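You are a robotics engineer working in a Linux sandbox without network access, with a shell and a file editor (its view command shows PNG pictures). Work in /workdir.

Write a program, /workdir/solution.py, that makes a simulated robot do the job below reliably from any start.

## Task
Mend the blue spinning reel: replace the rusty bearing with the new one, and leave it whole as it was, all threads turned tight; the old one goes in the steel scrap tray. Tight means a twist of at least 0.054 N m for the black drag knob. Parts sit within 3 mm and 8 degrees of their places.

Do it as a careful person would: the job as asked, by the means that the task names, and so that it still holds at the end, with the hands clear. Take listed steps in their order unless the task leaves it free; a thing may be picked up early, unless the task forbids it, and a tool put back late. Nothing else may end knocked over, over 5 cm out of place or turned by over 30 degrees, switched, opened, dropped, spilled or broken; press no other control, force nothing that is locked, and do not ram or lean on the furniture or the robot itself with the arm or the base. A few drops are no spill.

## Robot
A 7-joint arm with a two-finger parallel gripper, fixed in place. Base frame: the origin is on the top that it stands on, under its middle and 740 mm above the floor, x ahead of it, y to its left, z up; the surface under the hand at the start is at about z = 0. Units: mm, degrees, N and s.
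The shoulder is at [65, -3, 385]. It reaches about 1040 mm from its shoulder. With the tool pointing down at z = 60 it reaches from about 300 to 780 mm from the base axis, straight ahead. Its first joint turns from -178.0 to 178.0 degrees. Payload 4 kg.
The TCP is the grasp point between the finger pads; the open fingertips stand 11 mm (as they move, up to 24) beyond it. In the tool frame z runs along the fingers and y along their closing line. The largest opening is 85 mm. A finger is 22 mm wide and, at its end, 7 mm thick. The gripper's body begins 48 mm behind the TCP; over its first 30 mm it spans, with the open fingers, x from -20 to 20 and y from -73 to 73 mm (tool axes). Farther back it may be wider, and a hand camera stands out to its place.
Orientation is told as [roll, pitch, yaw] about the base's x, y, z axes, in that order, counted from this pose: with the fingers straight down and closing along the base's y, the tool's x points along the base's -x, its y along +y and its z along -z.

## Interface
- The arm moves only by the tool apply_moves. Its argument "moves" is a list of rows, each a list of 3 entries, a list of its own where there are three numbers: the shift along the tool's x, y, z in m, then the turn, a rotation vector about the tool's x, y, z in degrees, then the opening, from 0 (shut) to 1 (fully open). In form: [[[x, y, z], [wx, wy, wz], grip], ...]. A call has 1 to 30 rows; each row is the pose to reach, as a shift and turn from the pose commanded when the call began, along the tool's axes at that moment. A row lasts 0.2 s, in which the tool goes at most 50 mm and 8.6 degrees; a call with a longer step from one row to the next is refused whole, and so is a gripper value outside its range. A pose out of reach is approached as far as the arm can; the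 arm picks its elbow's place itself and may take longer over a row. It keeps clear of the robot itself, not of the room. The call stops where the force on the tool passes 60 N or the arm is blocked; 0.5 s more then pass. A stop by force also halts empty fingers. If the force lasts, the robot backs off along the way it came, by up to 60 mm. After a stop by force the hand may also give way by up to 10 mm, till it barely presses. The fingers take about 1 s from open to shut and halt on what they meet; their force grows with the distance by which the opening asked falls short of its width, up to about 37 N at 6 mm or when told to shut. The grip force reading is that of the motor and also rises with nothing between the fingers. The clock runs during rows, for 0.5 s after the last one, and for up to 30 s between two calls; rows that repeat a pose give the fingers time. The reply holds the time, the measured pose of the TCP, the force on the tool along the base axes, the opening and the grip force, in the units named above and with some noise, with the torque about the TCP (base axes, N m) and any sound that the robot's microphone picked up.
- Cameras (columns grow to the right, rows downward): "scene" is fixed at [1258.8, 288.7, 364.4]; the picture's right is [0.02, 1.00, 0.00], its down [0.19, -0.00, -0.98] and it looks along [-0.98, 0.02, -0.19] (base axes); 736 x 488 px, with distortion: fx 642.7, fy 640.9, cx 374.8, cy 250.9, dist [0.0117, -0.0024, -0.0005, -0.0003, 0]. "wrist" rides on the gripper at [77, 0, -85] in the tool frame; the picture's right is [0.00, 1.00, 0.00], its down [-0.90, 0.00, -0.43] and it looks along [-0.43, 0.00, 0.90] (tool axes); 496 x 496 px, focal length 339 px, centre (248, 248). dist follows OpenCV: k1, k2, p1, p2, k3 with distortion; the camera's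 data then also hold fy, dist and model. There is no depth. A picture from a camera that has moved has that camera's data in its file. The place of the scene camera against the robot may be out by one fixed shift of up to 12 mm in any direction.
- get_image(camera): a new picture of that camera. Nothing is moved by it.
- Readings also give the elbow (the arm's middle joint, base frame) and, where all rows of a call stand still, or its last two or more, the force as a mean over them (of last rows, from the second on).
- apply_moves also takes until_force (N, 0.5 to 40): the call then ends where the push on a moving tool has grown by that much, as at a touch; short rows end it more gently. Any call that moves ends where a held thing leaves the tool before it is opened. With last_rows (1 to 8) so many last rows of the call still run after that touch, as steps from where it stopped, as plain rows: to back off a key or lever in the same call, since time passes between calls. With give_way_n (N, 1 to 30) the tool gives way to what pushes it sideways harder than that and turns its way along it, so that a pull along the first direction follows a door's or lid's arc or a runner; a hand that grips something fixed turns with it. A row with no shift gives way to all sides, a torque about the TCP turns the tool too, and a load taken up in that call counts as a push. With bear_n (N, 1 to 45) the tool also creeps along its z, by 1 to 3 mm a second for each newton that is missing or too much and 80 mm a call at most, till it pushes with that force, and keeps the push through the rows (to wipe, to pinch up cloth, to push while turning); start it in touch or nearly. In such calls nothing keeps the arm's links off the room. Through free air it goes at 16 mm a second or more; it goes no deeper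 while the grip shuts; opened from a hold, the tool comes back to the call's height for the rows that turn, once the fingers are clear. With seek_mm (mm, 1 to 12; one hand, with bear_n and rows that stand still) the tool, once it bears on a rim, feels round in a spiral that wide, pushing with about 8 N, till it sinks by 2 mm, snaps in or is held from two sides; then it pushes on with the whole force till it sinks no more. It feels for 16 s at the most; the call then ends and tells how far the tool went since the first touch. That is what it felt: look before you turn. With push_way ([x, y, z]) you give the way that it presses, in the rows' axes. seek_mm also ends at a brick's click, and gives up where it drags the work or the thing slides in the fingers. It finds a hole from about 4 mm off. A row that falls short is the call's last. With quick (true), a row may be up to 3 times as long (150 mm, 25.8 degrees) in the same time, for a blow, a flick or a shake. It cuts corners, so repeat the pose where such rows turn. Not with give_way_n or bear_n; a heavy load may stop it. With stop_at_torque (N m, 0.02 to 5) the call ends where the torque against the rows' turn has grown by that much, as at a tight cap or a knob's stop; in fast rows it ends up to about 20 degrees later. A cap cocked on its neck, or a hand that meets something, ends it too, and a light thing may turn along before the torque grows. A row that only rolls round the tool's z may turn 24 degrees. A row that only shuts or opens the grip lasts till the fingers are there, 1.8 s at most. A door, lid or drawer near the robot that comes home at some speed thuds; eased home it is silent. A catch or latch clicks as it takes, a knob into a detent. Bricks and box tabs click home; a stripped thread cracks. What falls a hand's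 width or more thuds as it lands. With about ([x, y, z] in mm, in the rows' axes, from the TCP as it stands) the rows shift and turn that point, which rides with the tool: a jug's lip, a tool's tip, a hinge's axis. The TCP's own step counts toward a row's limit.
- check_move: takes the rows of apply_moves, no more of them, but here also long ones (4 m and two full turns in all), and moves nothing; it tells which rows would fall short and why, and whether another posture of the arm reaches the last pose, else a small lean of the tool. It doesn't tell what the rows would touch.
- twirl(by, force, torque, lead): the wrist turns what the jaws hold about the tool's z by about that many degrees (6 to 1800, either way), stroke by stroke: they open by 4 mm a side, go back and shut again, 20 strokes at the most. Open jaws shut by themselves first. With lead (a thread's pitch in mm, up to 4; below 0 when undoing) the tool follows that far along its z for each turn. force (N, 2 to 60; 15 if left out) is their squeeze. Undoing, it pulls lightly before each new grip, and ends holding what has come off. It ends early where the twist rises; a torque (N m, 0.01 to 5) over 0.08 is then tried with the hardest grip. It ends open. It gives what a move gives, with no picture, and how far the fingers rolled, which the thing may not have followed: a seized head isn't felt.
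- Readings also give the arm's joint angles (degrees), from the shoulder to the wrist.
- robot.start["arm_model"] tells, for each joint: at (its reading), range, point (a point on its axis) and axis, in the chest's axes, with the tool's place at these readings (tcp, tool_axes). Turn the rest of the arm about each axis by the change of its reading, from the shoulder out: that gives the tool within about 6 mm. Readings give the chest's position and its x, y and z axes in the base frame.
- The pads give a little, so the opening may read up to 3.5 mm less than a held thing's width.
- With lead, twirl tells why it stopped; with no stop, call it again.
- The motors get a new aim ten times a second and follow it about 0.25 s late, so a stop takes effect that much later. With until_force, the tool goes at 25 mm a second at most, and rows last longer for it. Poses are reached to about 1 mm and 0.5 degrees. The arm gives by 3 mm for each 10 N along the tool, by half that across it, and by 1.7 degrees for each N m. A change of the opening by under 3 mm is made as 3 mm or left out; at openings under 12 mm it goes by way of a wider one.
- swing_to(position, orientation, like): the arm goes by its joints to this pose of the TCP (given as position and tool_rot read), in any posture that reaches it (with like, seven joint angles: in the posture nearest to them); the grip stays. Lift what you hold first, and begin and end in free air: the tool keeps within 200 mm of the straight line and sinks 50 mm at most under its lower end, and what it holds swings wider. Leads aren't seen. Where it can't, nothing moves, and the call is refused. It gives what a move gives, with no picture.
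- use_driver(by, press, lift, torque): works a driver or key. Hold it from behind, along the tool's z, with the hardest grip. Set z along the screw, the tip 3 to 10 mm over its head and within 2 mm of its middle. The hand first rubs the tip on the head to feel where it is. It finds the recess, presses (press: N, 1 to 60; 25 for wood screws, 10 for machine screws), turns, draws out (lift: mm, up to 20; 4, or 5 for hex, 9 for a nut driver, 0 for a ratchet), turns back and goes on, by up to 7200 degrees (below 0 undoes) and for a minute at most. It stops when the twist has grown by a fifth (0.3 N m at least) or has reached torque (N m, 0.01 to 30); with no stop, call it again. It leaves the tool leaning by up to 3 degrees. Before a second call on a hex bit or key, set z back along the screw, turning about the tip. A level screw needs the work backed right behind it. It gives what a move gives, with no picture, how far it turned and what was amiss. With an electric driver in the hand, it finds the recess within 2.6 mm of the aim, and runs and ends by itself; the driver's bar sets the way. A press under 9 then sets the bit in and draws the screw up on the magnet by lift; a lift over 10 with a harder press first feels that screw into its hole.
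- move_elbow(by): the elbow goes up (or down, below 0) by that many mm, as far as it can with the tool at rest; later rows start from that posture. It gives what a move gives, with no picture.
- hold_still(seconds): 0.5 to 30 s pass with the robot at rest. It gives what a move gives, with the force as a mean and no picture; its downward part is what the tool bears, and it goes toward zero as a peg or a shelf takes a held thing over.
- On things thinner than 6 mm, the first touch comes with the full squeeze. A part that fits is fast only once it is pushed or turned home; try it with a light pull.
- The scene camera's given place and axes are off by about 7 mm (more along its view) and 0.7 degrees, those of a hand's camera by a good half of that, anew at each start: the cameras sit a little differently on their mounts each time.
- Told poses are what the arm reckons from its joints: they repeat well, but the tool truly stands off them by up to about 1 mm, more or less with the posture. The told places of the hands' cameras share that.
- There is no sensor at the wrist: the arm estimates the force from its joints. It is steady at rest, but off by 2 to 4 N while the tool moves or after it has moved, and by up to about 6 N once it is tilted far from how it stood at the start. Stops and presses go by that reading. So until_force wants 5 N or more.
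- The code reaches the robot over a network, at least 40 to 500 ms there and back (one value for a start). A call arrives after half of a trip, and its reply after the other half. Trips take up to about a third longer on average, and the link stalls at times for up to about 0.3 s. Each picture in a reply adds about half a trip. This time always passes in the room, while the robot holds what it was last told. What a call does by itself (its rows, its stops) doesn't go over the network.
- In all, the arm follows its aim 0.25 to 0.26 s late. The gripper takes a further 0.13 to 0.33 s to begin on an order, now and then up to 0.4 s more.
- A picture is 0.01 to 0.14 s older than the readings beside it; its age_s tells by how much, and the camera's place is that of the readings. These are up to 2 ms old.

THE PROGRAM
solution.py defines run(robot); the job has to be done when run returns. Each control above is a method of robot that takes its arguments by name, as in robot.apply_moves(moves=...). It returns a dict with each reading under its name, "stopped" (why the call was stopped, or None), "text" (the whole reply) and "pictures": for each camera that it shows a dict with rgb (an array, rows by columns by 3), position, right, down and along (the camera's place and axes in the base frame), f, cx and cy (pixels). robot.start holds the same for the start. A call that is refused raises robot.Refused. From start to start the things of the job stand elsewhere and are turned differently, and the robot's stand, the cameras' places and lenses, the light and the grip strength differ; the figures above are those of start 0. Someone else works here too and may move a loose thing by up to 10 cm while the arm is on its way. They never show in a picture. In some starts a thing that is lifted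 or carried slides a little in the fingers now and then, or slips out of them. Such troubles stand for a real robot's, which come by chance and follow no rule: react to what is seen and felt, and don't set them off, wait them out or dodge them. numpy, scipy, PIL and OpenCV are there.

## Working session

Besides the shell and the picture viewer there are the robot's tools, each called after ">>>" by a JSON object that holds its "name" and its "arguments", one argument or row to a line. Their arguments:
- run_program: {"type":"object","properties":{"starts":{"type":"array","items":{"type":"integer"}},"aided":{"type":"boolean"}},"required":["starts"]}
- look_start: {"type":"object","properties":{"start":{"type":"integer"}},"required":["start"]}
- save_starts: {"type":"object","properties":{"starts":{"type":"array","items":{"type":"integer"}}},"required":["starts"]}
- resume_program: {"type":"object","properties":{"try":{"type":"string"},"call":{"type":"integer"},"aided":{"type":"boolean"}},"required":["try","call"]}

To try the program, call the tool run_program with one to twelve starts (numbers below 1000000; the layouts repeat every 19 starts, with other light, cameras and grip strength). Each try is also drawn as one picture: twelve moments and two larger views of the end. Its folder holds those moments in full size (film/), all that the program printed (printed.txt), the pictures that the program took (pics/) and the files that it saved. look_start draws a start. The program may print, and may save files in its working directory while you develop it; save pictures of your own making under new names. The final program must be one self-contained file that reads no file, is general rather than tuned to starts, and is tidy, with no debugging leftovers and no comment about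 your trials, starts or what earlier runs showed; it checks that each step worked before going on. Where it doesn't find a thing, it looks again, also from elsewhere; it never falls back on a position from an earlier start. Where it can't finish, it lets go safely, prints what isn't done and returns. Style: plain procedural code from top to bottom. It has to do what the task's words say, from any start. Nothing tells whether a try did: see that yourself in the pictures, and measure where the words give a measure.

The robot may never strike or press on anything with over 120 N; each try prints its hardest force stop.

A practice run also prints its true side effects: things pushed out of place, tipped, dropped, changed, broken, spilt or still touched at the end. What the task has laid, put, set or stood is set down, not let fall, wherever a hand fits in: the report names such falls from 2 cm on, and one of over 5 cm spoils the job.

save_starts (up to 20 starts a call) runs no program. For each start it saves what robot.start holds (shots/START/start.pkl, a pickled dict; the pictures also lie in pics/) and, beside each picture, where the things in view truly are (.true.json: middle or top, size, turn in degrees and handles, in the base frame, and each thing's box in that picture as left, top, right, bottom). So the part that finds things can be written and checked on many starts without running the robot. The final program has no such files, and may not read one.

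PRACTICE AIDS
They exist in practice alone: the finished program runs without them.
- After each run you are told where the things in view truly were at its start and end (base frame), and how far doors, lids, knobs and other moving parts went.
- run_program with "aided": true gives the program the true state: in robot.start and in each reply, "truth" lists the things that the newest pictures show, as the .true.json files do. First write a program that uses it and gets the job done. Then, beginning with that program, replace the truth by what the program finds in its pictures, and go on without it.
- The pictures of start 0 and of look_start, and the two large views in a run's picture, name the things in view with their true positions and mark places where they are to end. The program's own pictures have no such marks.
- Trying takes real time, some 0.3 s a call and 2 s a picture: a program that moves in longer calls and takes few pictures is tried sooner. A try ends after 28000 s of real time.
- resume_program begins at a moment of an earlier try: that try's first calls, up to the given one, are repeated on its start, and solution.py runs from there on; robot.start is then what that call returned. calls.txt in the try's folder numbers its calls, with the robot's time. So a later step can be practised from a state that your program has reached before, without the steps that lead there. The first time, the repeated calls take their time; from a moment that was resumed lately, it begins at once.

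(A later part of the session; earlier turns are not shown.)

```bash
    seated = PARTS[name]["seat"] + S.held.drop
    feel(16, 5.5, 1.5)
    for _ in range(3):
        if S.position[2] < SHAFT_TOP + S.held.drop - 5:
            feel(S.position[2] - seated - 3, 6.0)
            feel(min(9, S.position[2] - seated + 5), 5.5, 1.5)
        if S.position[2] < seated + 2.5:
            break
        if not send([(S.aim, S.aim_axes)] * 3, bear_n=8, seek_mm=5):
            take_in(S.reply, as_aim=True)
            S.aim[2] -= 0.3 * S.reply["contact_force"][2]
            glide(at_height(S.aim, S.position[2]))
    dbg("seated", name, S.position[2] - seated)  #D
    if S.position[2] > seated + 8:
        raise Setback(f"the {name} does not go down the shaft")
    let_go()
    withdraw()


def twist():
    take_in(S.robot.hold_still(seconds=0.5))
    return S.reply["torque"][2]


def is_tight():
    """Turn on by single degrees: a knob that is home answers with a steeply rising twist."""
    start = S.yaw
    glide(S.aim, start + 3, turn=1)
    glide(S.aim, start + 2, turn=1)
    slack = min(twist(), 0.1)
    for _ in range(8):
        glide(S.aim, S.yaw - 1, turn=0.5)
        grown = twist() - slack
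        dbg("twist", S.yaw - start, grown, S.reply["torque"][2], S.reply["width"])  #D
        if grown > TIGHT_TWIST and S.reply["torque"][2] > TIGHT_TWIST:
            print(f"drag knob tightened with {grown:.2f} N m")
            return True
    return False


def start_knob():
    """Set the knob on the shaft and turn it till its thread has caught."""
    low, high = turn_strokes()
    offset = bring_over_shaft("drag knob", lambda: high)
    if feel(12, 5.5, 1.0) == 0:
        raise Setback("the drag knob did not meet the shaft")
    dbg("knob touch", S.position[2] - S.held.drop)  #D
    glide(S.aim - 1.3 * UP)
    shaft = S.aim + offset
    for yaw in np.linspace(high, low - 30, 4)[1:]:
        arm = Rotation.from_euler("z", yaw - high, degrees=True).apply(offset)
        glide(at_height(shaft - arm, S.aim[2] - 0.2), yaw)
    glide(at_height(S.aim, S.position[2]))
    if knob_is_free():
        raise Setback("the thread of the drag knob did not catch")
    S.knob_rise = S.position[2] - S.held.drop - PARTS["drag knob"]["seat"]
    S.stack.append("drag knob")


def tighten_knob():
    if not S.held:
        grip_fin()
    low, high = turn_strokes()
    for _ in range(40):
        if S.yaw < low + 1:
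            regrip_fin(S.yaw + 180)
        elif turn_knob(low, 7 if S.knob_rise > 1.8 else 2, stop_at_torque=TIGHT_TWIST) and is_tight():
            take_in(S.reply, as_aim=True)
            let_go()
            withdraw()
            return
    raise GiveUp("the drag knob does not come tight")


def put_in_tray():
    """Set the held rusty bearing down on the floor of the tray."""
    held = S.held
    find_tray()
    poses = []
    for u, v in itertools.product((0, -12, 12), (0, -9, 9)):
        point = at_height(placed((u, v, 0), S.tray), TRAY_FLOOR + 7)
        pose = choose_pose(point, held.width, held.width + 11, S.yaw + np.arange(-180, 180, 15), range(-30, 31, 5),
                           (held.bite,), (held.slide,), lean_wanted=lambda yaw: held.lean)
        if pose:
            poses.append((pose.cost + 0.3 * np.hypot(u, v), point + pose.offset - 2.5 * UP, pose))
    if not poses:
        raise Setback("there is no room for the hand over the scrap tray")
    _, position, pose = min(poses, key=lambda option: option[0])
    dbg("tray pose", position, pose)  #D
    travel_over(position, pose.yaw, pose.lean)
    move(position - 75 * hand_axes(pose.yaw, pose.lean)[:, 2], step=25)
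    score, tray = fit_tray(snap(), S.tray, 30)
    dbg("tray near", score, tray)  #D
    if score < 0.4 or np.linalg.norm(tray[:2] - S.tray[:2]) > 14 or not lower(position, 9, 14):
        raise Setback("the scrap tray is no longer where it was")
    let_go()
    S.last_seen[held.name] = at_height(S.position, TRAY_FLOOR)
    withdraw()


# ---------------------------------------------------------------- the steps of the job

def survey():
    find_board()
    calibrate_camera()
    find_tray()
    if find_part("new bearing") is None:
        raise GiveUp("the new bearing was not found")


def still_on_shaft(name):
    """After a setback, see whether a part that was lifted has come back onto the shaft."""
    if name not in S.stack and name not in S.places and height_on_shaft(name, working_yaw()) is not None:
        S.stack.append(name)
    return name in S.stack


def remove(name):
    """Take a part off the reel and park it."""
    if not S.held and still_on_shaft(name):
        take_off(name)
    if S.held:
        put_down()
    elif find_part(name) is None:
        raise GiveUp(f"the {name} is lost")


def scrap(name):
    """Bring the rusty bearing into the tray, and see that it lies there."""
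    if not S.held:
        take_off(name) if still_on_shaft(name) else pick_up(name)
    put_in_tray()
    check_scrap(name)


def check_scrap(name):
    if find_part(name) is None:
        raise GiveUp(f"the {name} is lost")
    find_tray()
    if outside(S.places[name], placed(box(TRAY_HALF), S.tray)) > -5:
        raise Setback(f"the {name} lies outside the scrap tray")


def fit(name):
    """Put a part on the shaft, and see that it is on its seat."""
    if S.held:
        S.held.square = False
        put_down()
    if not still_on_shaft(name):
        put_on(name)
        S.stack.append(name)
    rise = height_on_shaft(name, S.yaw)
    if rise is None:
        S.stack.remove(name)
        raise Setback(f"the {name} is not on the shaft")
    if abs(rise) > 2.5:
        come_down_on_shaft(name, working_yaw(), rise)
        close_on(name, PARTS[name]["seat"] + rise)
        lift_off_shaft()
        raise Setback(f"the {name} was not on its seat")


def screw_on(name):
    """Put the knob on, turn it tight, and see that it is down on the spool."""
    if name not in S.stack:
        if S.held:
            S.held.square = False
            put_down()
        start_knob()
    tighten_knob()
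    rise = height_on_shaft(name, S.yaw)
    if rise is None or abs(rise) > 2.5:
        raise GiveUp("the drag knob is tight but not down on the spool")


def attempt(step, *parts):
    """Do a step; after a setback, draw back and begin it anew."""
    for _ in range(7):
        try:
            if S.tray_is_stale and not S.held:
                S.tray_is_stale, S.blocked = False, []
                find_tray()
            step(*parts)
            return
        except Setback as setback:
            print(f"{setback}; trying again")
            draw_back()
    raise GiveUp("too many attempts failed")


def draw_back():
    """Go up and away; the knob is let go of if it is on its thread."""
    try:
        if S.held and S.held.name in S.stack:
            let_go()
        elif not S.held and S.reply["width"] < 20:
            set_grip(30)
        withdraw()
    except Setback as setback:
        print(setback)


def run(robot):
    model = robot.start["arm_model"]
    joints = np.array(model["point"]) + robot.start["chest position"]
    S.__dict__.clear()
    S.__dict__.update(
        robot=robot, grip=1.0, held=None, yaw=0.0, camera_error=np.zeros(6),
        shoulder=at_height(joints[0], joints[1][2]), hand_length=np.linalg.norm(joints[5] - robot.start["position"]),
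        arm_length=np.linalg.norm(joints[3] - joints[1]) + np.linalg.norm(joints[5] - joints[3]),
        board=None, reel=None, tray=None, tray_is_stale=False, blocked=[], places={}, last_seen={}, turned={},
        stack=["rusty bearing", "click gear", "spool", "drag knob"], knob_rise=0.0)
    take_in(robot.start, as_aim=True)
    S.yaw = bearing_of(S.position - S.shoulder) + 180 + model["at"][6]
    take_in(robot.start, as_aim=True)

    steps = [("find the reel, the tray and the new bearing", survey),
             ("take off the drag knob", remove, "drag knob"),
             ("take off the spool", remove, "spool"),
             ("take off the click gear", remove, "click gear"),
             ("put the rusty bearing in the scrap tray", scrap, "rusty bearing"),
             ("fit the new bearing", fit, "new bearing"),
             ("fit the click gear", fit, "click gear"),
             ("fit the spool", fit, "spool"),
             ("screw the drag knob tight", screw_on, "drag knob")]
    for index, (words, step, *parts) in enumerate(steps):
        dbg("=====", words)  #D
        try:
            attempt(step, *parts)
        except (GiveUp, robot.Refused) as reason:
            print(f"Stopped: {reason}. Not done: {'; '.join(step[0] for step in steps[index:])}.")
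            return
    print("The reel is mended.")
EOF
cat > src/dev.py <<'EOF'

# ======== development wrapper
import pickle as _pk, time as _tm, traceback as _tb
np.set_printoptions(suppress=True, precision=2, linewidth=220)
_LOG = open('log.txt', 'w'); _N = [0]; _T = {}
def _f(x):
    if isinstance(x, (float, np.floating)): return '%.2f' % x
    if isinstance(x, SimpleNamespace): return ' '.join(f'{k}={_f(v)}' for k, v in vars(x).items())
    return str(x)
import builtins as _b
def dbg(*a): _b.print(*[_f(x) for x in a], file=_LOG, flush=True)
def print(*a): dbg('PRINT', *a); _b.print(*a)
def keep(p):
    _N[0] += 1
    d = {k: v for k, v in p.items() if k not in ('rgb', 'clear')}
    d.update(rgb=cv2.imencode('.png', p['rgb'])[1], clear=cv2.imencode('.png', p['clear'])[1], tcp=S.position, axes=S.axes, held=vars(S.held) if S.held else None, truth=_T.get('t'), reel=None if S.reel is None else S.reel.copy(), board=S.board, tray=S.tray, places=dict(S.places))
    _pk.dump(d, open('p%03d.pkl' % _N[0], 'wb'))
    dbg('PIC', _N[0], ' | '.join('%s %s t%s y%s' % (t['name'].split()[-1] if 'bear' not in t['name'] and 'spool' not in t['name'] else t['name'].split()[0], t['centre'], t['tilt'], t['yaw']) for t in _T.get('t') or [] if 'centre' in t and not t['name'].startswith(('reel s', 'spinning'))).replace('.0', ''))
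class _Wrap:
    def __init__(s, r): s.r = r; s.start = r.start; s.Refused = r.Refused
    def __getattr__(s, n):
        def call(**k):
            try: r = getattr(s.r, n)(**k)
            except s.r.Refused as e: dbg('REFUSED', n, e); raise
            _T['t'] = r.get('truth')
            if n != 'get_image':
                o = {a: b for a, b in k.items() if a != 'moves'}
                dbg('   .', n[:5], len(k.get('moves', [])), o or '', r['time'], r['position'], r['tool_rot'], 'F', r['contact_force'], 'Tz', r['torque'][2], 'w', r['width'], 'j', [round(r['joint angles'][i]) for i in (0, 2, 6)])
                std = ('time','position','tool_rot','contact_force','torque','width','grip_force','joint angles','elbow','chest','joints allow','mean force')
                ex = [l for l in r['text'].split('\n') if not l.startswith(std)]
                if ex: dbg('     >>', ' | '.join(ex).replace("the force on the tool changed by as much as was asked; the commanded pose now lies on the row's line, as far along as the tool got", 'touch')[:300])
            return r
        return call
_run = run
def run(robot):
    t = _tm.process_time(); t1 = _tm.time()
    try: _run(_Wrap(robot))
    except Exception: dbg(_tb.format_exc()); raise
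    finally: dbg('CPU', _tm.process_time() - t, 'wall', _tm.time() - t1)
EOF
cat > build.sh <<'EOF'
#!/bin/bash
cd /workdir
if [ "$1" = final ]; then cat src/[a-e]_*.py | grep -v '#D$' > solution.py; else cat src/[a-e]_*.py src/dev.py $2 > solution.py; fi
python3 -c "import ast;ast.parse(open('solution.py').read())"
EOF
chmod +x build.sh; ./build.sh; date
```

```text
reel 1.03 [-3.8  6.8 -1. ] 	reel 0.96 [-2.3  6.3  0. ] 	reel 0.95 [-57.7 -56.4 179. ] 
reel 1.16 [-0.9  2.  -1. ] 	reel 1.07 [-1.6 -2.6 -1. ] 	reel 0.95 [ 4.9  7.1 12. ] 
reel 0.70 [-6.   2.5  1. ] 	reel 0.99 [-7.2  5.2 -1. ] 	reel 1.15 [ 0.  -4.8  0. ] 
reel 1.14 [ 2.9 -2.6  0. ] 	reel 0.89 [6.3 3.8 1. ] 	reel 1.06 [-1.6  1.  -1. ] 
reel 1.06 [-1.5 -1.3  1. ] 	reel 0.90 [12.6 -5.6  1. ] 	reel 1.11 [ 3.4  8.8 -2. ] 
reel 0.83 [-16.2 -67.6 -68. ] 	reel 1.18 [-4.7 -8.8  2. ] 	reel 1.54 [-1.7 -1.   1. ] 
reel 0.90 [-3.  -0.2  0. ] 		
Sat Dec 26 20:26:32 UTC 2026
```

>>> {"name": "run_program", "arguments": {
  "starts": [0],
  "aided": true
}}

```text
start 0: the program ran to its end; ended at 489 s after 309 calls; force stops 0; side effects: drag knob is still touched; picture: runs/011_start0/film.png
truly, at the start (base frame, mm): new bearing middle [489.0, 397.0, 18.0], turned 172.0 degrees; spool with green line middle [407.0, 315.0, 148.0], turned 45.0 degrees; black drag knob middle [407.0, 315.0, 177.0], turned 45.0 degrees; scrap top [573.0, 435.0, 18.0], turned -73.0 degrees; spinning reel leaflet middle [137.0, 423.0, 133.0], turned 40.0 degrees; blue spinning reel middle [368.0, 305.0, 94.0], turned 45.0 degrees; reel service board middle [410.0, 297.0, 7.0], turned 45.0 degrees
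truly, at the end (base frame, mm): new bearing middle [489.0, 398.0, 18.0], turned 172.0 degrees; spool with green line middle [406.0, 316.0, 148.0], turned 45.0 degrees; black drag knob middle [406.0, 316.0, 182.0], turned -48.0 degrees; scrap top [573.0, 436.0, 18.0], turned -73.0 degrees; blue spinning reel middle [368.0, 306.0, 94.0], turned 45.0 degrees; reel service board middle [410.0, 298.0, 7.0], turned 45.0 degrees; steel scrap tray middle [573.0, 436.0, 24.0], turned -73.0 degrees; spinning reel leaflet middle [137.0, 423.0, 133.0], turned 40.0 degrees
the fingers closed to 0.0 mm and missed the drag knob; trying again
Stopped: the drag knob does not come off. Not done: take off the drag knob; take off the spool; take off the click gear; put the rusty bearing in the scrap tray; fit the new bearing; fit the click gear; fit the spool; screw the drag knob tight.
```

```bash
cd /workdir; d=$(ls -d runs/* | tail -1); echo $d; grep -v -E "^   \.|touch$|^PIC" $d/log.txt | cut -c1-170 | head -120
```

```text
runs/011_start0
===== find the reel, the tray and the new bearing
board 0.92 [415.29 296.8   45.  ] reel 1.36 [406.9  311.96  47.  ]
cal 0.88 [409.97 312.17 174.  ]
cal 0.72 [409.32 318.61 174.  ]
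cal 0.88 [409.64 312.15 174.  ]
cal 0.90 [409.69 311.83 174.  ]
cal 0.85 [402.74 312.76 174.  ]
calibrated [ -4.22  -0.15   0.62  -0.06  -0.07   0.04 406.6  315.16] [ 0.02  0.38  0.09 -0.13  0.17 -0.04 -0.23  0.05 -0.18 -0.13 -1.05 -0.04  0.15 -0.2  -0.23  0.14]
tray 1.00 [574.22 438.15 110.  ]
tray again 1.00 [573.23 437.03 110.  ]
  likely new bearing 1.07 [490.71 398.2   23.  ]
  lie new bearing 1.25 1.37 [490.56 398.41  23.  ] 0 0
  is_part new bearing [490.56 398.41  23.  ] [0. 0. 1.] [0.87 0.85] [0.86 0.84]
===== take off the drag knob
  is_part drag knob [406.78 315.33 174.  ] [0. 0. 1.] [0.58] [0.58]
pull 0.00 [0.6, -0.4, -5.8]
pull 0.00 [0.8, 1.1, -6.0]
pull 0.00 [1.4, 1.0, -5.3]
pull 0.00 [3.5, -3.1, -5.0]
pull 0.00 [-1.0, -4.1, -4.9]
pull 0.00 [1.4, -1.9, -4.4]
PRINT the fingers closed to 0.0 mm and missed the drag knob; trying again
  is_part drag knob [405.89 316.2  174.  ] [0. 0. 1.] [0.7] [0.59]
pull 0.00 [3.2, -2.8, -2.7]
pull 0.00 [5.6, -3.3, -2.1]
pull 0.00 [2.4, -4.4, -2.4]
pull 0.10 [4.7, -3.2, -1.5]
pull 0.50 [3.5, -1.9, -0.9]
pull 0.50 [2.4, -2.2, -1.4]
pull 0.50 [4.1, -3.2, -0.8]
pull 0.80 [2.9, -2.4, -0.3]
pull 0.50 [3.2, -2.0, -1.3]
pull 0.60 [2.9, -2.5, -1.1]
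pull 0.30 [2.7, -0.7, -1.2]
pull 0.40 [2.0, -2.9, -0.6]
pull 0.90 [3.2, -0.1, -0.4]
pull 0.50 [2.5, -0.5, -0.4]
pull 0.70 [0.6, -1.1, -1.8]
pull 0.60 [4.0, -0.4, -1.4]
pull 0.70 [1.8, -2.2, -1.5]
pull 0.40 [3.3, 0.8, -2.4]
pull 0.40 [1.8, 0.3, -1.9]
pull 0.40 [2.8, -0.6, -1.2]
pull 0.50 [0.8, 0.5, -1.4]
pull 0.40 [3.6, -1.0, -0.9]
pull 0.50 [3.0, -0.8, -1.2]
pull 0.50 [0.7, -0.7, -0.8]
PRINT Stopped: the drag knob does not come off. Not done: take off the drag knob; take off the spool; take off the click gear; put the rusty bearing in the scrap tray; fi
CPU 4.68 wall 1638.73
```

```bash
cd /workdir; ls; wc -l src/*; cat build.sh; cat src/a_head.py src/b_vision.py
```

```text
S1.png
S2.png
W.png
body.py
build.sh
lib0.py
m.png
mont.py
pics
runs
shots
solution.py
src
start0
t1.py
t2.py
t3.py
t4.py
vis0.py
  104 src/a_head.py
  205 src/b_vision.py
  239 src/c_motion.py
  262 src/d_look.py
   39 src/dev.py
  500 src/e_task.py
 1349 total
#!/bin/bash
cd /workdir
if [ "$1" = final ]; then cat src/[a-e]_*.py | grep -v '#D$' > solution.py; else cat src/[a-e]_*.py src/dev.py $2 > solution.py; fi
python3 -c "import ast;ast.parse(open('solution.py').read())"
"""Replace the rusty bearing of the blue spinning reel.

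The drag knob, the spool and the click gear come off the shaft and are parked on the board,
the rusty bearing goes into the scrap tray, and the reel is built up again on the new bearing.
Lengths are in mm and angles in degrees, in the base frame unless a comment says otherwise.
"""
import itertools
from types import SimpleNamespace

import cv2
import numpy as np
from scipy.optimize import least_squares
from scipy.spatial.transform import Rotation

UP = np.array([0.0, 0.0, 1.0])
BOARD_TOP, STAND_TOP, TRAY_FLOOR, SHAFT_TOP = 14.0, 28.0, 18.0, 174.0
TRAVEL_Z = 232.0                 # the fingertips pass over the reel when the TCP is this high
THREAD_PITCH = 1.0
TIGHT_TWIST = 0.25               # N m; well over the 0.054 asked and over the reading's noise

# seat: height of the part's underside on the reel. face: height of its round pattern over its
# underside. hold: height at which it is gripped. width: what the jaws read when they hold it.
# edges: radii of the face's circles. tint: a colour, its band, and the bands that lack it.
BEARING = dict(seat=128.0, face=9.0, height=9.0, radius=10.0, hold=4.5, width=19.7, opening=32.0,
               edges=(3.2, 5.0, 8.0, 10.0))
PARTS = {
    "drag knob": dict(seat=169.0, face=5.0, height=16.0, radius=17.5, hold=10.8, width=6.5, opening=24.0,
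                      edges=(13.6, 17.0), tint=("dark", (7.0, 13.0), [(19.5, 24.0)])),
    "spool": dict(seat=125.0, face=44.5, height=47.0, radius=28.5, hold=39.0, width=56.3, opening=72.0,
                  edges=(3.8, 9.5, 13.7, 18.2, 28.0), tint=("steel", (6.0, 26.0), [(30.0, 36.0)])),
    "click gear": dict(seat=137.0, face=9.0, height=9.0, radius=12.0, hold=4.5, width=24.3, opening=36.0,
                       edges=(3.3, 11.4), tint=("brass", (4.0, 11.0), [(0.0, 2.8), (12.5, 15.0)])),
    "rusty bearing": dict(BEARING, tint=("rust", (3.5, 10.0), [(11.0, 14.0)])),
    "new bearing": dict(BEARING, tint=("blue", (5.2, 7.8), [(3.2, 4.8), (8.3, 10.0)])),
    "collar": dict(seat=128.0, face=0.0, radius=7.5, edges=(7.5,), tint=("brass", (3.5, 7.0), [(8.0, 11.0)])),
}

# Shapes are rounded boxes: x, y, yaw, half length, half width, rounding, top.
# The reel's are told from its shaft, with x toward the bail and y toward the crank.
STAND = (-37, 0, 0, 77, 48, 10, STAND_TOP)
REEL_SHAPES = [(-95, 0, 0, 0, 0, 15, 134), (-50, 0, 0, 45, 0, 8, 108), (0, 0, 0, 0, 0, 30, 187),
               (0, 0, 0, 0, 22, 22, 138), (12, 4, 0, 0, 0, 50, 140), (21, 51, 0, 0, 0, 12, 142),
               (-29, 48, -24, 32, 0, 8, 80), (-59, 78, 0, 0, 14, 11, 80)]
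# The leaflet leans away from the board's edge on the side of the crank.
LEAFLET_SHAPES = [(0, 330 + 25 * i, 0, 340, 200, 0, min(55 * (i + 1), 270)) for i in range(5)]
BOARD_HALF, TRAY_HALF, TRAY_TOP = (220, 125), (45, 40), 34.0

S = SimpleNamespace()            # what is known of the robot and the room


class Setback(Exception):
    """A step went wrong in a way that another attempt may put right."""


class GiveUp(Exception):
    """The job cannot be finished."""


# ---------------------------------------------------------------- geometry

def wrap(angle, period=360.0):
    return (angle + period / 2) % period - period / 2


def heading(angle):
    return np.array([np.cos(np.radians(angle)), np.sin(np.radians(angle)), 0.0])


def bearing_of(vector):
    return float(np.degrees(np.arctan2(vector[1], vector[0])))


def at_height(point, z):
    return np.array([point[0], point[1], z], float)


def placed(shape, pose):
    """A shape that is told in the frame of pose (x, y, yaw), in the base frame."""
    x, y, _ = at_height(pose, 0) + shape[0] * heading(pose[2]) + shape[1] * heading(pose[2] + 90)
    return (x, y, shape[2] + pose[2], *shape[3:])


def outside(points, shape):
    """How far points lie outside a shape, seen from above (negative inside)."""
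    offset = np.asarray(points)[..., :2] - shape[:2]
    along = np.abs(offset @ heading(shape[2])[:2]) - shape[3]
    across = np.abs(offset @ heading(shape[2] + 90)[:2]) - shape[4]
    corner = np.hypot(np.maximum(along, 0), np.maximum(across, 0))
    return corner + np.minimum(np.maximum(along, across), 0) - shape[5]


def disc(radius):
    return (0, 0, 0, 0, 0, radius)


def box(half, grow=0.0, rounding=0.0):
    return (0, 0, 0, half[0] - rounding + grow, half[1] - rounding + grow, rounding)


def tilted(tilt, toward):
    """Axes of a face whose normal (the third column) leans by tilt toward a direction."""
    return Rotation.from_rotvec(tilt * heading(toward + 90), degrees=True).as_matrix()


# ---------------------------------------------------------------- pictures

def camera(picture, error=None):
    """Place and axes of a picture's camera, less the error of its mount."""
    error = picture["error"] if error is None else error
    axes = np.array([picture["right"], picture["down"], picture["along"]]).T
    return picture["position"] + axes @ error[:3], axes @ Rotation.from_rotvec(error[3:], degrees=True).as_matrix()


def project(picture, points, error=None):
    origin, axes = camera(picture, error)
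    local = (np.asarray(points, float) - origin) @ axes
    return local[..., :2] / np.maximum(local[..., 2:], 1.0) * picture["f"] + (picture["cx"], picture["cy"])


def grid(half, step):
    count = int(round(half / step))
    return np.stack(np.meshgrid(*[np.arange(-count, count + 1) * step] * 2), axis=-1)


def flat_view(picture, centre, half, step, axes=np.eye(3)):
    """The picture laid onto a plane through centre: its colours, what of it is seen, its points."""
    points = centre + grid(half, step) @ axes[:, :2].T
    pixels = project(picture, points).astype(np.float32)
    colours = cv2.remap(picture["rgb"].astype(np.float32), pixels, None, cv2.INTER_LINEAR, cv2.BORDER_REPLICATE)
    seen = cv2.remap(picture["clear"], pixels, None, cv2.INTER_NEAREST) > 0
    return colours, seen, points


def tint(colours, name):
    """How much each pixel is of the named colour, from 0 to 1."""
    red, green, blue = np.moveaxis(colours, -1, 0)
    total = red + green + blue + 30
    most, least = colours.max(axis=-1), colours.min(axis=-1)
    value, low, high = {
        "mat": (np.minimum(green - red, 2 * (green - blue)) / total, 0.05, 0.10),
        "blue": ((blue - np.maximum(red, green)) / total, 0.02, 0.14),
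        "brass": ((np.minimum(red, green) - blue) / total, 0.10, 0.20),
        "rust": ((red - green) / total, 0.09, 0.18),
        "steel": ((most - least) / total, 0.10, 0.05),
        "dark": (most, 110.0, 60.0),
    }[name]
    return np.clip((value - low) / (high - low), 0, 1).astype(np.float32)


def sweep(image, kernel):
    return cv2.filter2D(image.astype(np.float32), -1, kernel.astype(np.float32), borderType=cv2.BORDER_CONSTANT)


def mean_within(values, seen, region):
    """At each place, the mean of the seen values in a region round it; less where little is seen."""
    return sweep(values * seen, region) / np.maximum(sweep(seen, region), 0.6 * region.sum())


def peak(score, points):
    """The highest score and its place, refined between the grid's points."""
    row, column = np.unravel_index(np.argmax(score), score.shape)
    place = points[row, column].copy()
    if 0 < row < score.shape[0] - 1 and 0 < column < score.shape[1] - 1:
        for before, after in (((row - 1, column), (row + 1, column)), ((row, column - 1), (row, column + 1))):
            bend = 2 * score[row, column] - score[before] - score[after]
            if bend > 1e-9:
                place += (points[after] - points[before]) * (score[after] - score[before]) / (4 * bend)
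    return float(score[row, column]), place


def face_scores(picture, name, centre, reach, step, axes=np.eye(3)):
    """How well a part's face fits at each place near centre: by its circles and by its colour."""
    part = PARTS[name]
    colour, band, other_bands = part["tint"]
    size = other_bands[-1][1]
    colours, seen, points = flat_view(picture, centre, reach + size, step, axes)
    offsets = grid(size, step)
    radius = np.hypot(offsets[..., 0], offsets[..., 1])
    outward = np.exp(2j * np.arctan2(offsets[..., 1], offsets[..., 0]))

    pixel = np.linalg.norm(camera(picture)[0] - centre) / picture["f"]
    soft = cv2.GaussianBlur(np.log(colours + 25), (0, 0), max(0.6, (0.8 if name == "click gear" else 0.3) / step))
    slope = (cv2.Sobel(soft, -1, 1, 0) + 1j * cv2.Sobel(soft, -1, 0, 1)) / (8 * step)
    weak = (0.12 if name == "click gear" else 0.10) / max(pixel, 0.5)
    lines = (slope ** 2).sum(axis=-1) / ((np.abs(slope) ** 2).sum(axis=-1) + weak ** 2) * seen
    rings = [np.exp(-0.5 * ((radius - edge) / (0.6 * step + 0.2)) ** 2) for edge in part["edges"]]
    kernel = sum(ring / ring.sum() * edge for ring, edge in zip(rings, np.sqrt(part["edges"])))
    kernel /= kernel.sum()
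    if name == "drag knob":                                  # the scale's ticks run across the circles
        ticks = np.clip(1.2 - np.abs(radius - 15.2), 0, 1)
        kernel = 0.5 * kernel - ticks / ticks.sum() * (pixel < 0.75) + 0.5 * kernel * (pixel >= 0.75)
    circles = sweep(lines.real, kernel * outward.real) + sweep(lines.imag, kernel * outward.imag)

    def within(limits):
        return np.clip(np.minimum(radius - limits[0], limits[1] - radius) / step + 0.5, 0, 1)

    shade = tint(colours, colour)
    inside = mean_within(shade, seen, within(band))
    contrast = inside - mean_within(shade, seen, sum(within(other) for other in other_bands))
    inner = (slice(len(radius) // 2, -(len(radius) // 2)),) * 2
    return circles[inner], contrast[inner], points[inner]


def fit_face(pictures, name, centre, reach, rises=(0.0,), axes=np.eye(3), step=0.5):
    """The place near centre at which a part's face fits all the pictures best, and its score."""
    best = (-np.inf, centre)
    for rise in rises:
        maps = [face_scores(picture, name, centre + rise * axes[:, 2], reach, step, axes) for picture in pictures]
        score = np.mean([circles + 0.5 * contrast for circles, contrast, _ in maps], axis=0)
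        best = max(best, peak(score, maps[0][2]), key=lambda found: found[0])
    return best


def fin_direction(picture, face):
    """The direction of the knob's fin, from the run of its edges."""
    colours, _, _ = flat_view(picture, face + 7 * UP, 12, 0.3)
    soft = cv2.GaussianBlur(np.log(colours.mean(axis=-1) + 25), (0, 0), 1.5)
    slope = cv2.Sobel(soft, -1, 1, 0) + 1j * cv2.Sobel(soft, -1, 0, 1)
    middle = np.linalg.norm(grid(12, 0.3), axis=-1) < 8.5
    return float(np.degrees(np.angle((slope[middle] ** 2).sum())) / 2 + 90)


def fit_outline(layers, points, step, size, yaws, allowed=True):
    """The pose (x, y, yaw) at which shapes fit colour maps best, and its score.

    Each layer is (map, seen, weight, shape, hole): the map's mean within shape, less hole.
    """
    offsets = grid(size, step)
    best = (-np.inf, None)
    for yaw in yaws:
        score = 0
        for values, seen, weight, shape, hole in layers:
            region = np.clip(0.5 - outside(offsets, placed(shape, (0, 0, yaw))) / step, 0, 1)
            if hole:
                region *= np.clip(0.5 + outside(offsets, placed(hole, (0, 0, yaw))) / step, 0, 1)
            score = score + weight * mean_within(values, seen, region)
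        value, place = peak(np.where(allowed, score, -1.0), points)
        if value > best[0]:
            best = (value, np.array([place[0], place[1], yaw]))
    return best


def mat_middle(picture):
    """The middle of the largest patch of green mat in a picture, or None."""
    mat = tint(cv2.GaussianBlur(picture["rgb"].astype(np.float32), (0, 0), 1.5), "mat") > 0.7
    mat = cv2.morphologyEx((mat & (picture["clear"] > 0)).astype(np.uint8), cv2.MORPH_OPEN, np.ones((5, 5)))
    count, labels, stats, _ = cv2.connectedComponentsWithStats(mat)
    if count < 2 or stats[1:, cv2.CC_STAT_AREA].max() < 1500:
        return None
    rows, columns = np.nonzero(labels == 1 + np.argmax(stats[1:, cv2.CC_STAT_AREA]))
    origin, axes = camera(picture)
    rays = np.stack([columns - picture["cx"], rows - picture["cy"], np.full(len(rows), picture["f"])], -1) @ axes.T
    rays = rays[rays[:, 2] < -0.05 * picture["f"]]
    if len(rays) < 1000:
        return None
    spots = origin + rays * (BOARD_TOP - origin[2]) / rays[:, 2:]
    return at_height(cv2.minAreaRect(spots[:, :2].astype(np.float32))[0], BOARD_TOP)


def fit_board(picture, near):
    colours, seen, points = flat_view(picture, at_height(near, BOARD_TOP), 420, 4)
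    mat = tint(colours, "mat")
    layers = [(mat, seen, 1, box(BOARD_HALF, -3), box(BOARD_HALF, -27)),
              (mat, seen, -1, box(BOARD_HALF, 21), box(BOARD_HALF, -3))]
    _, pose = fit_outline(layers, points, 4, 290, range(0, 180, 6))
    return fit_outline(layers, points, 4, 290, pose[2] + np.arange(-4, 4.1, 1))


def fit_reel(picture, near):
    """The reel's pose from its grey stand, its blue leg and the black cap of its post."""
    def layer(z, colour):
        colours, seen, points = flat_view(picture, at_height(near, z), 330, 3)
        return tint(colours, colour), seen, points

    mat, seen, points = layer(STAND_TOP, "mat")
    blue, dark = layer(95, "blue")[:2], layer(133, "dark")[:2]
    leg, cap = (-55, 0, 0, 18, 0, 4), (-95, 0, 0, 0, 0, 11)
    layers = [(mat, seen, 1.0, (*STAND[:5], 24), STAND), (mat, seen, -1.0, STAND, (*STAND[:3], 62, 33, 10)),
              (*blue, 0.5, leg, None), (*blue, -0.5, (-55, 0, 0, 18, 24, 0), (-55, 0, 0, 20, 11, 0)),
              (*dark, 0.4, cap, None), (*dark, -0.4, (*cap[:5], 24), (*cap[:5], 16)),
              (*layer(122, "mat")[:2], -0.5, disc(20), None)]
    _, pose = fit_outline(layers, points, 3, 160, range(0, 360, 6))
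    return fit_outline(layers, points, 3, 160, pose[2] + np.arange(-4, 4.1, 1))


def hidden(picture, points, shapes):
    """Which points the shapes cover or hide from the picture's camera."""
    origin = camera(picture)[0]
    covered = np.zeros(points.shape[:-1], bool)
    for shape in shapes:
        for z in np.linspace(points[..., 2].max(), shape[6], 6) if shape[6] > points[..., 2].max() else []:
            covered |= outside(points + (origin - points) * (z - points[..., 2:]) / (origin[2] - points[..., 2:]), shape) < 0
    return covered


def fit_tray(picture, near, reach):
    """The tray: a steel-coloured box with none of that colour round it."""
    colours, seen, points = flat_view(picture, at_height(near, TRAY_TOP - 7), reach + 75, 2.5)
    steel = tint(colours, "steel")
    seen &= ~hidden(picture, points, reel_shapes() + part_shapes(skip=("rusty bearing",)))
    seen &= outside(points, placed(STAND, S.reel)) > 3
    allowed = (outside(points, placed(box(BOARD_HALF), S.board)) < 90) & (outside(points, placed(STAND, S.reel)) > 25)
    allowed &= (outside(points, placed(LEAFLET_SHAPES[0], S.reel)) > 15) & (outside(points, (*near[:2], 0, 0, 0, reach)) < 0)
    layers = [(steel, seen, 1, box(TRAY_HALF, -3, 8), None),
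              (1 - steel, seen, 1, box(TRAY_HALF, 18, 12), box(TRAY_HALF, 5, 10))]
    score, pose = fit_outline(layers, points, 2.5, 85, range(0, 180, 10), allowed)
    return score - 1, pose
```

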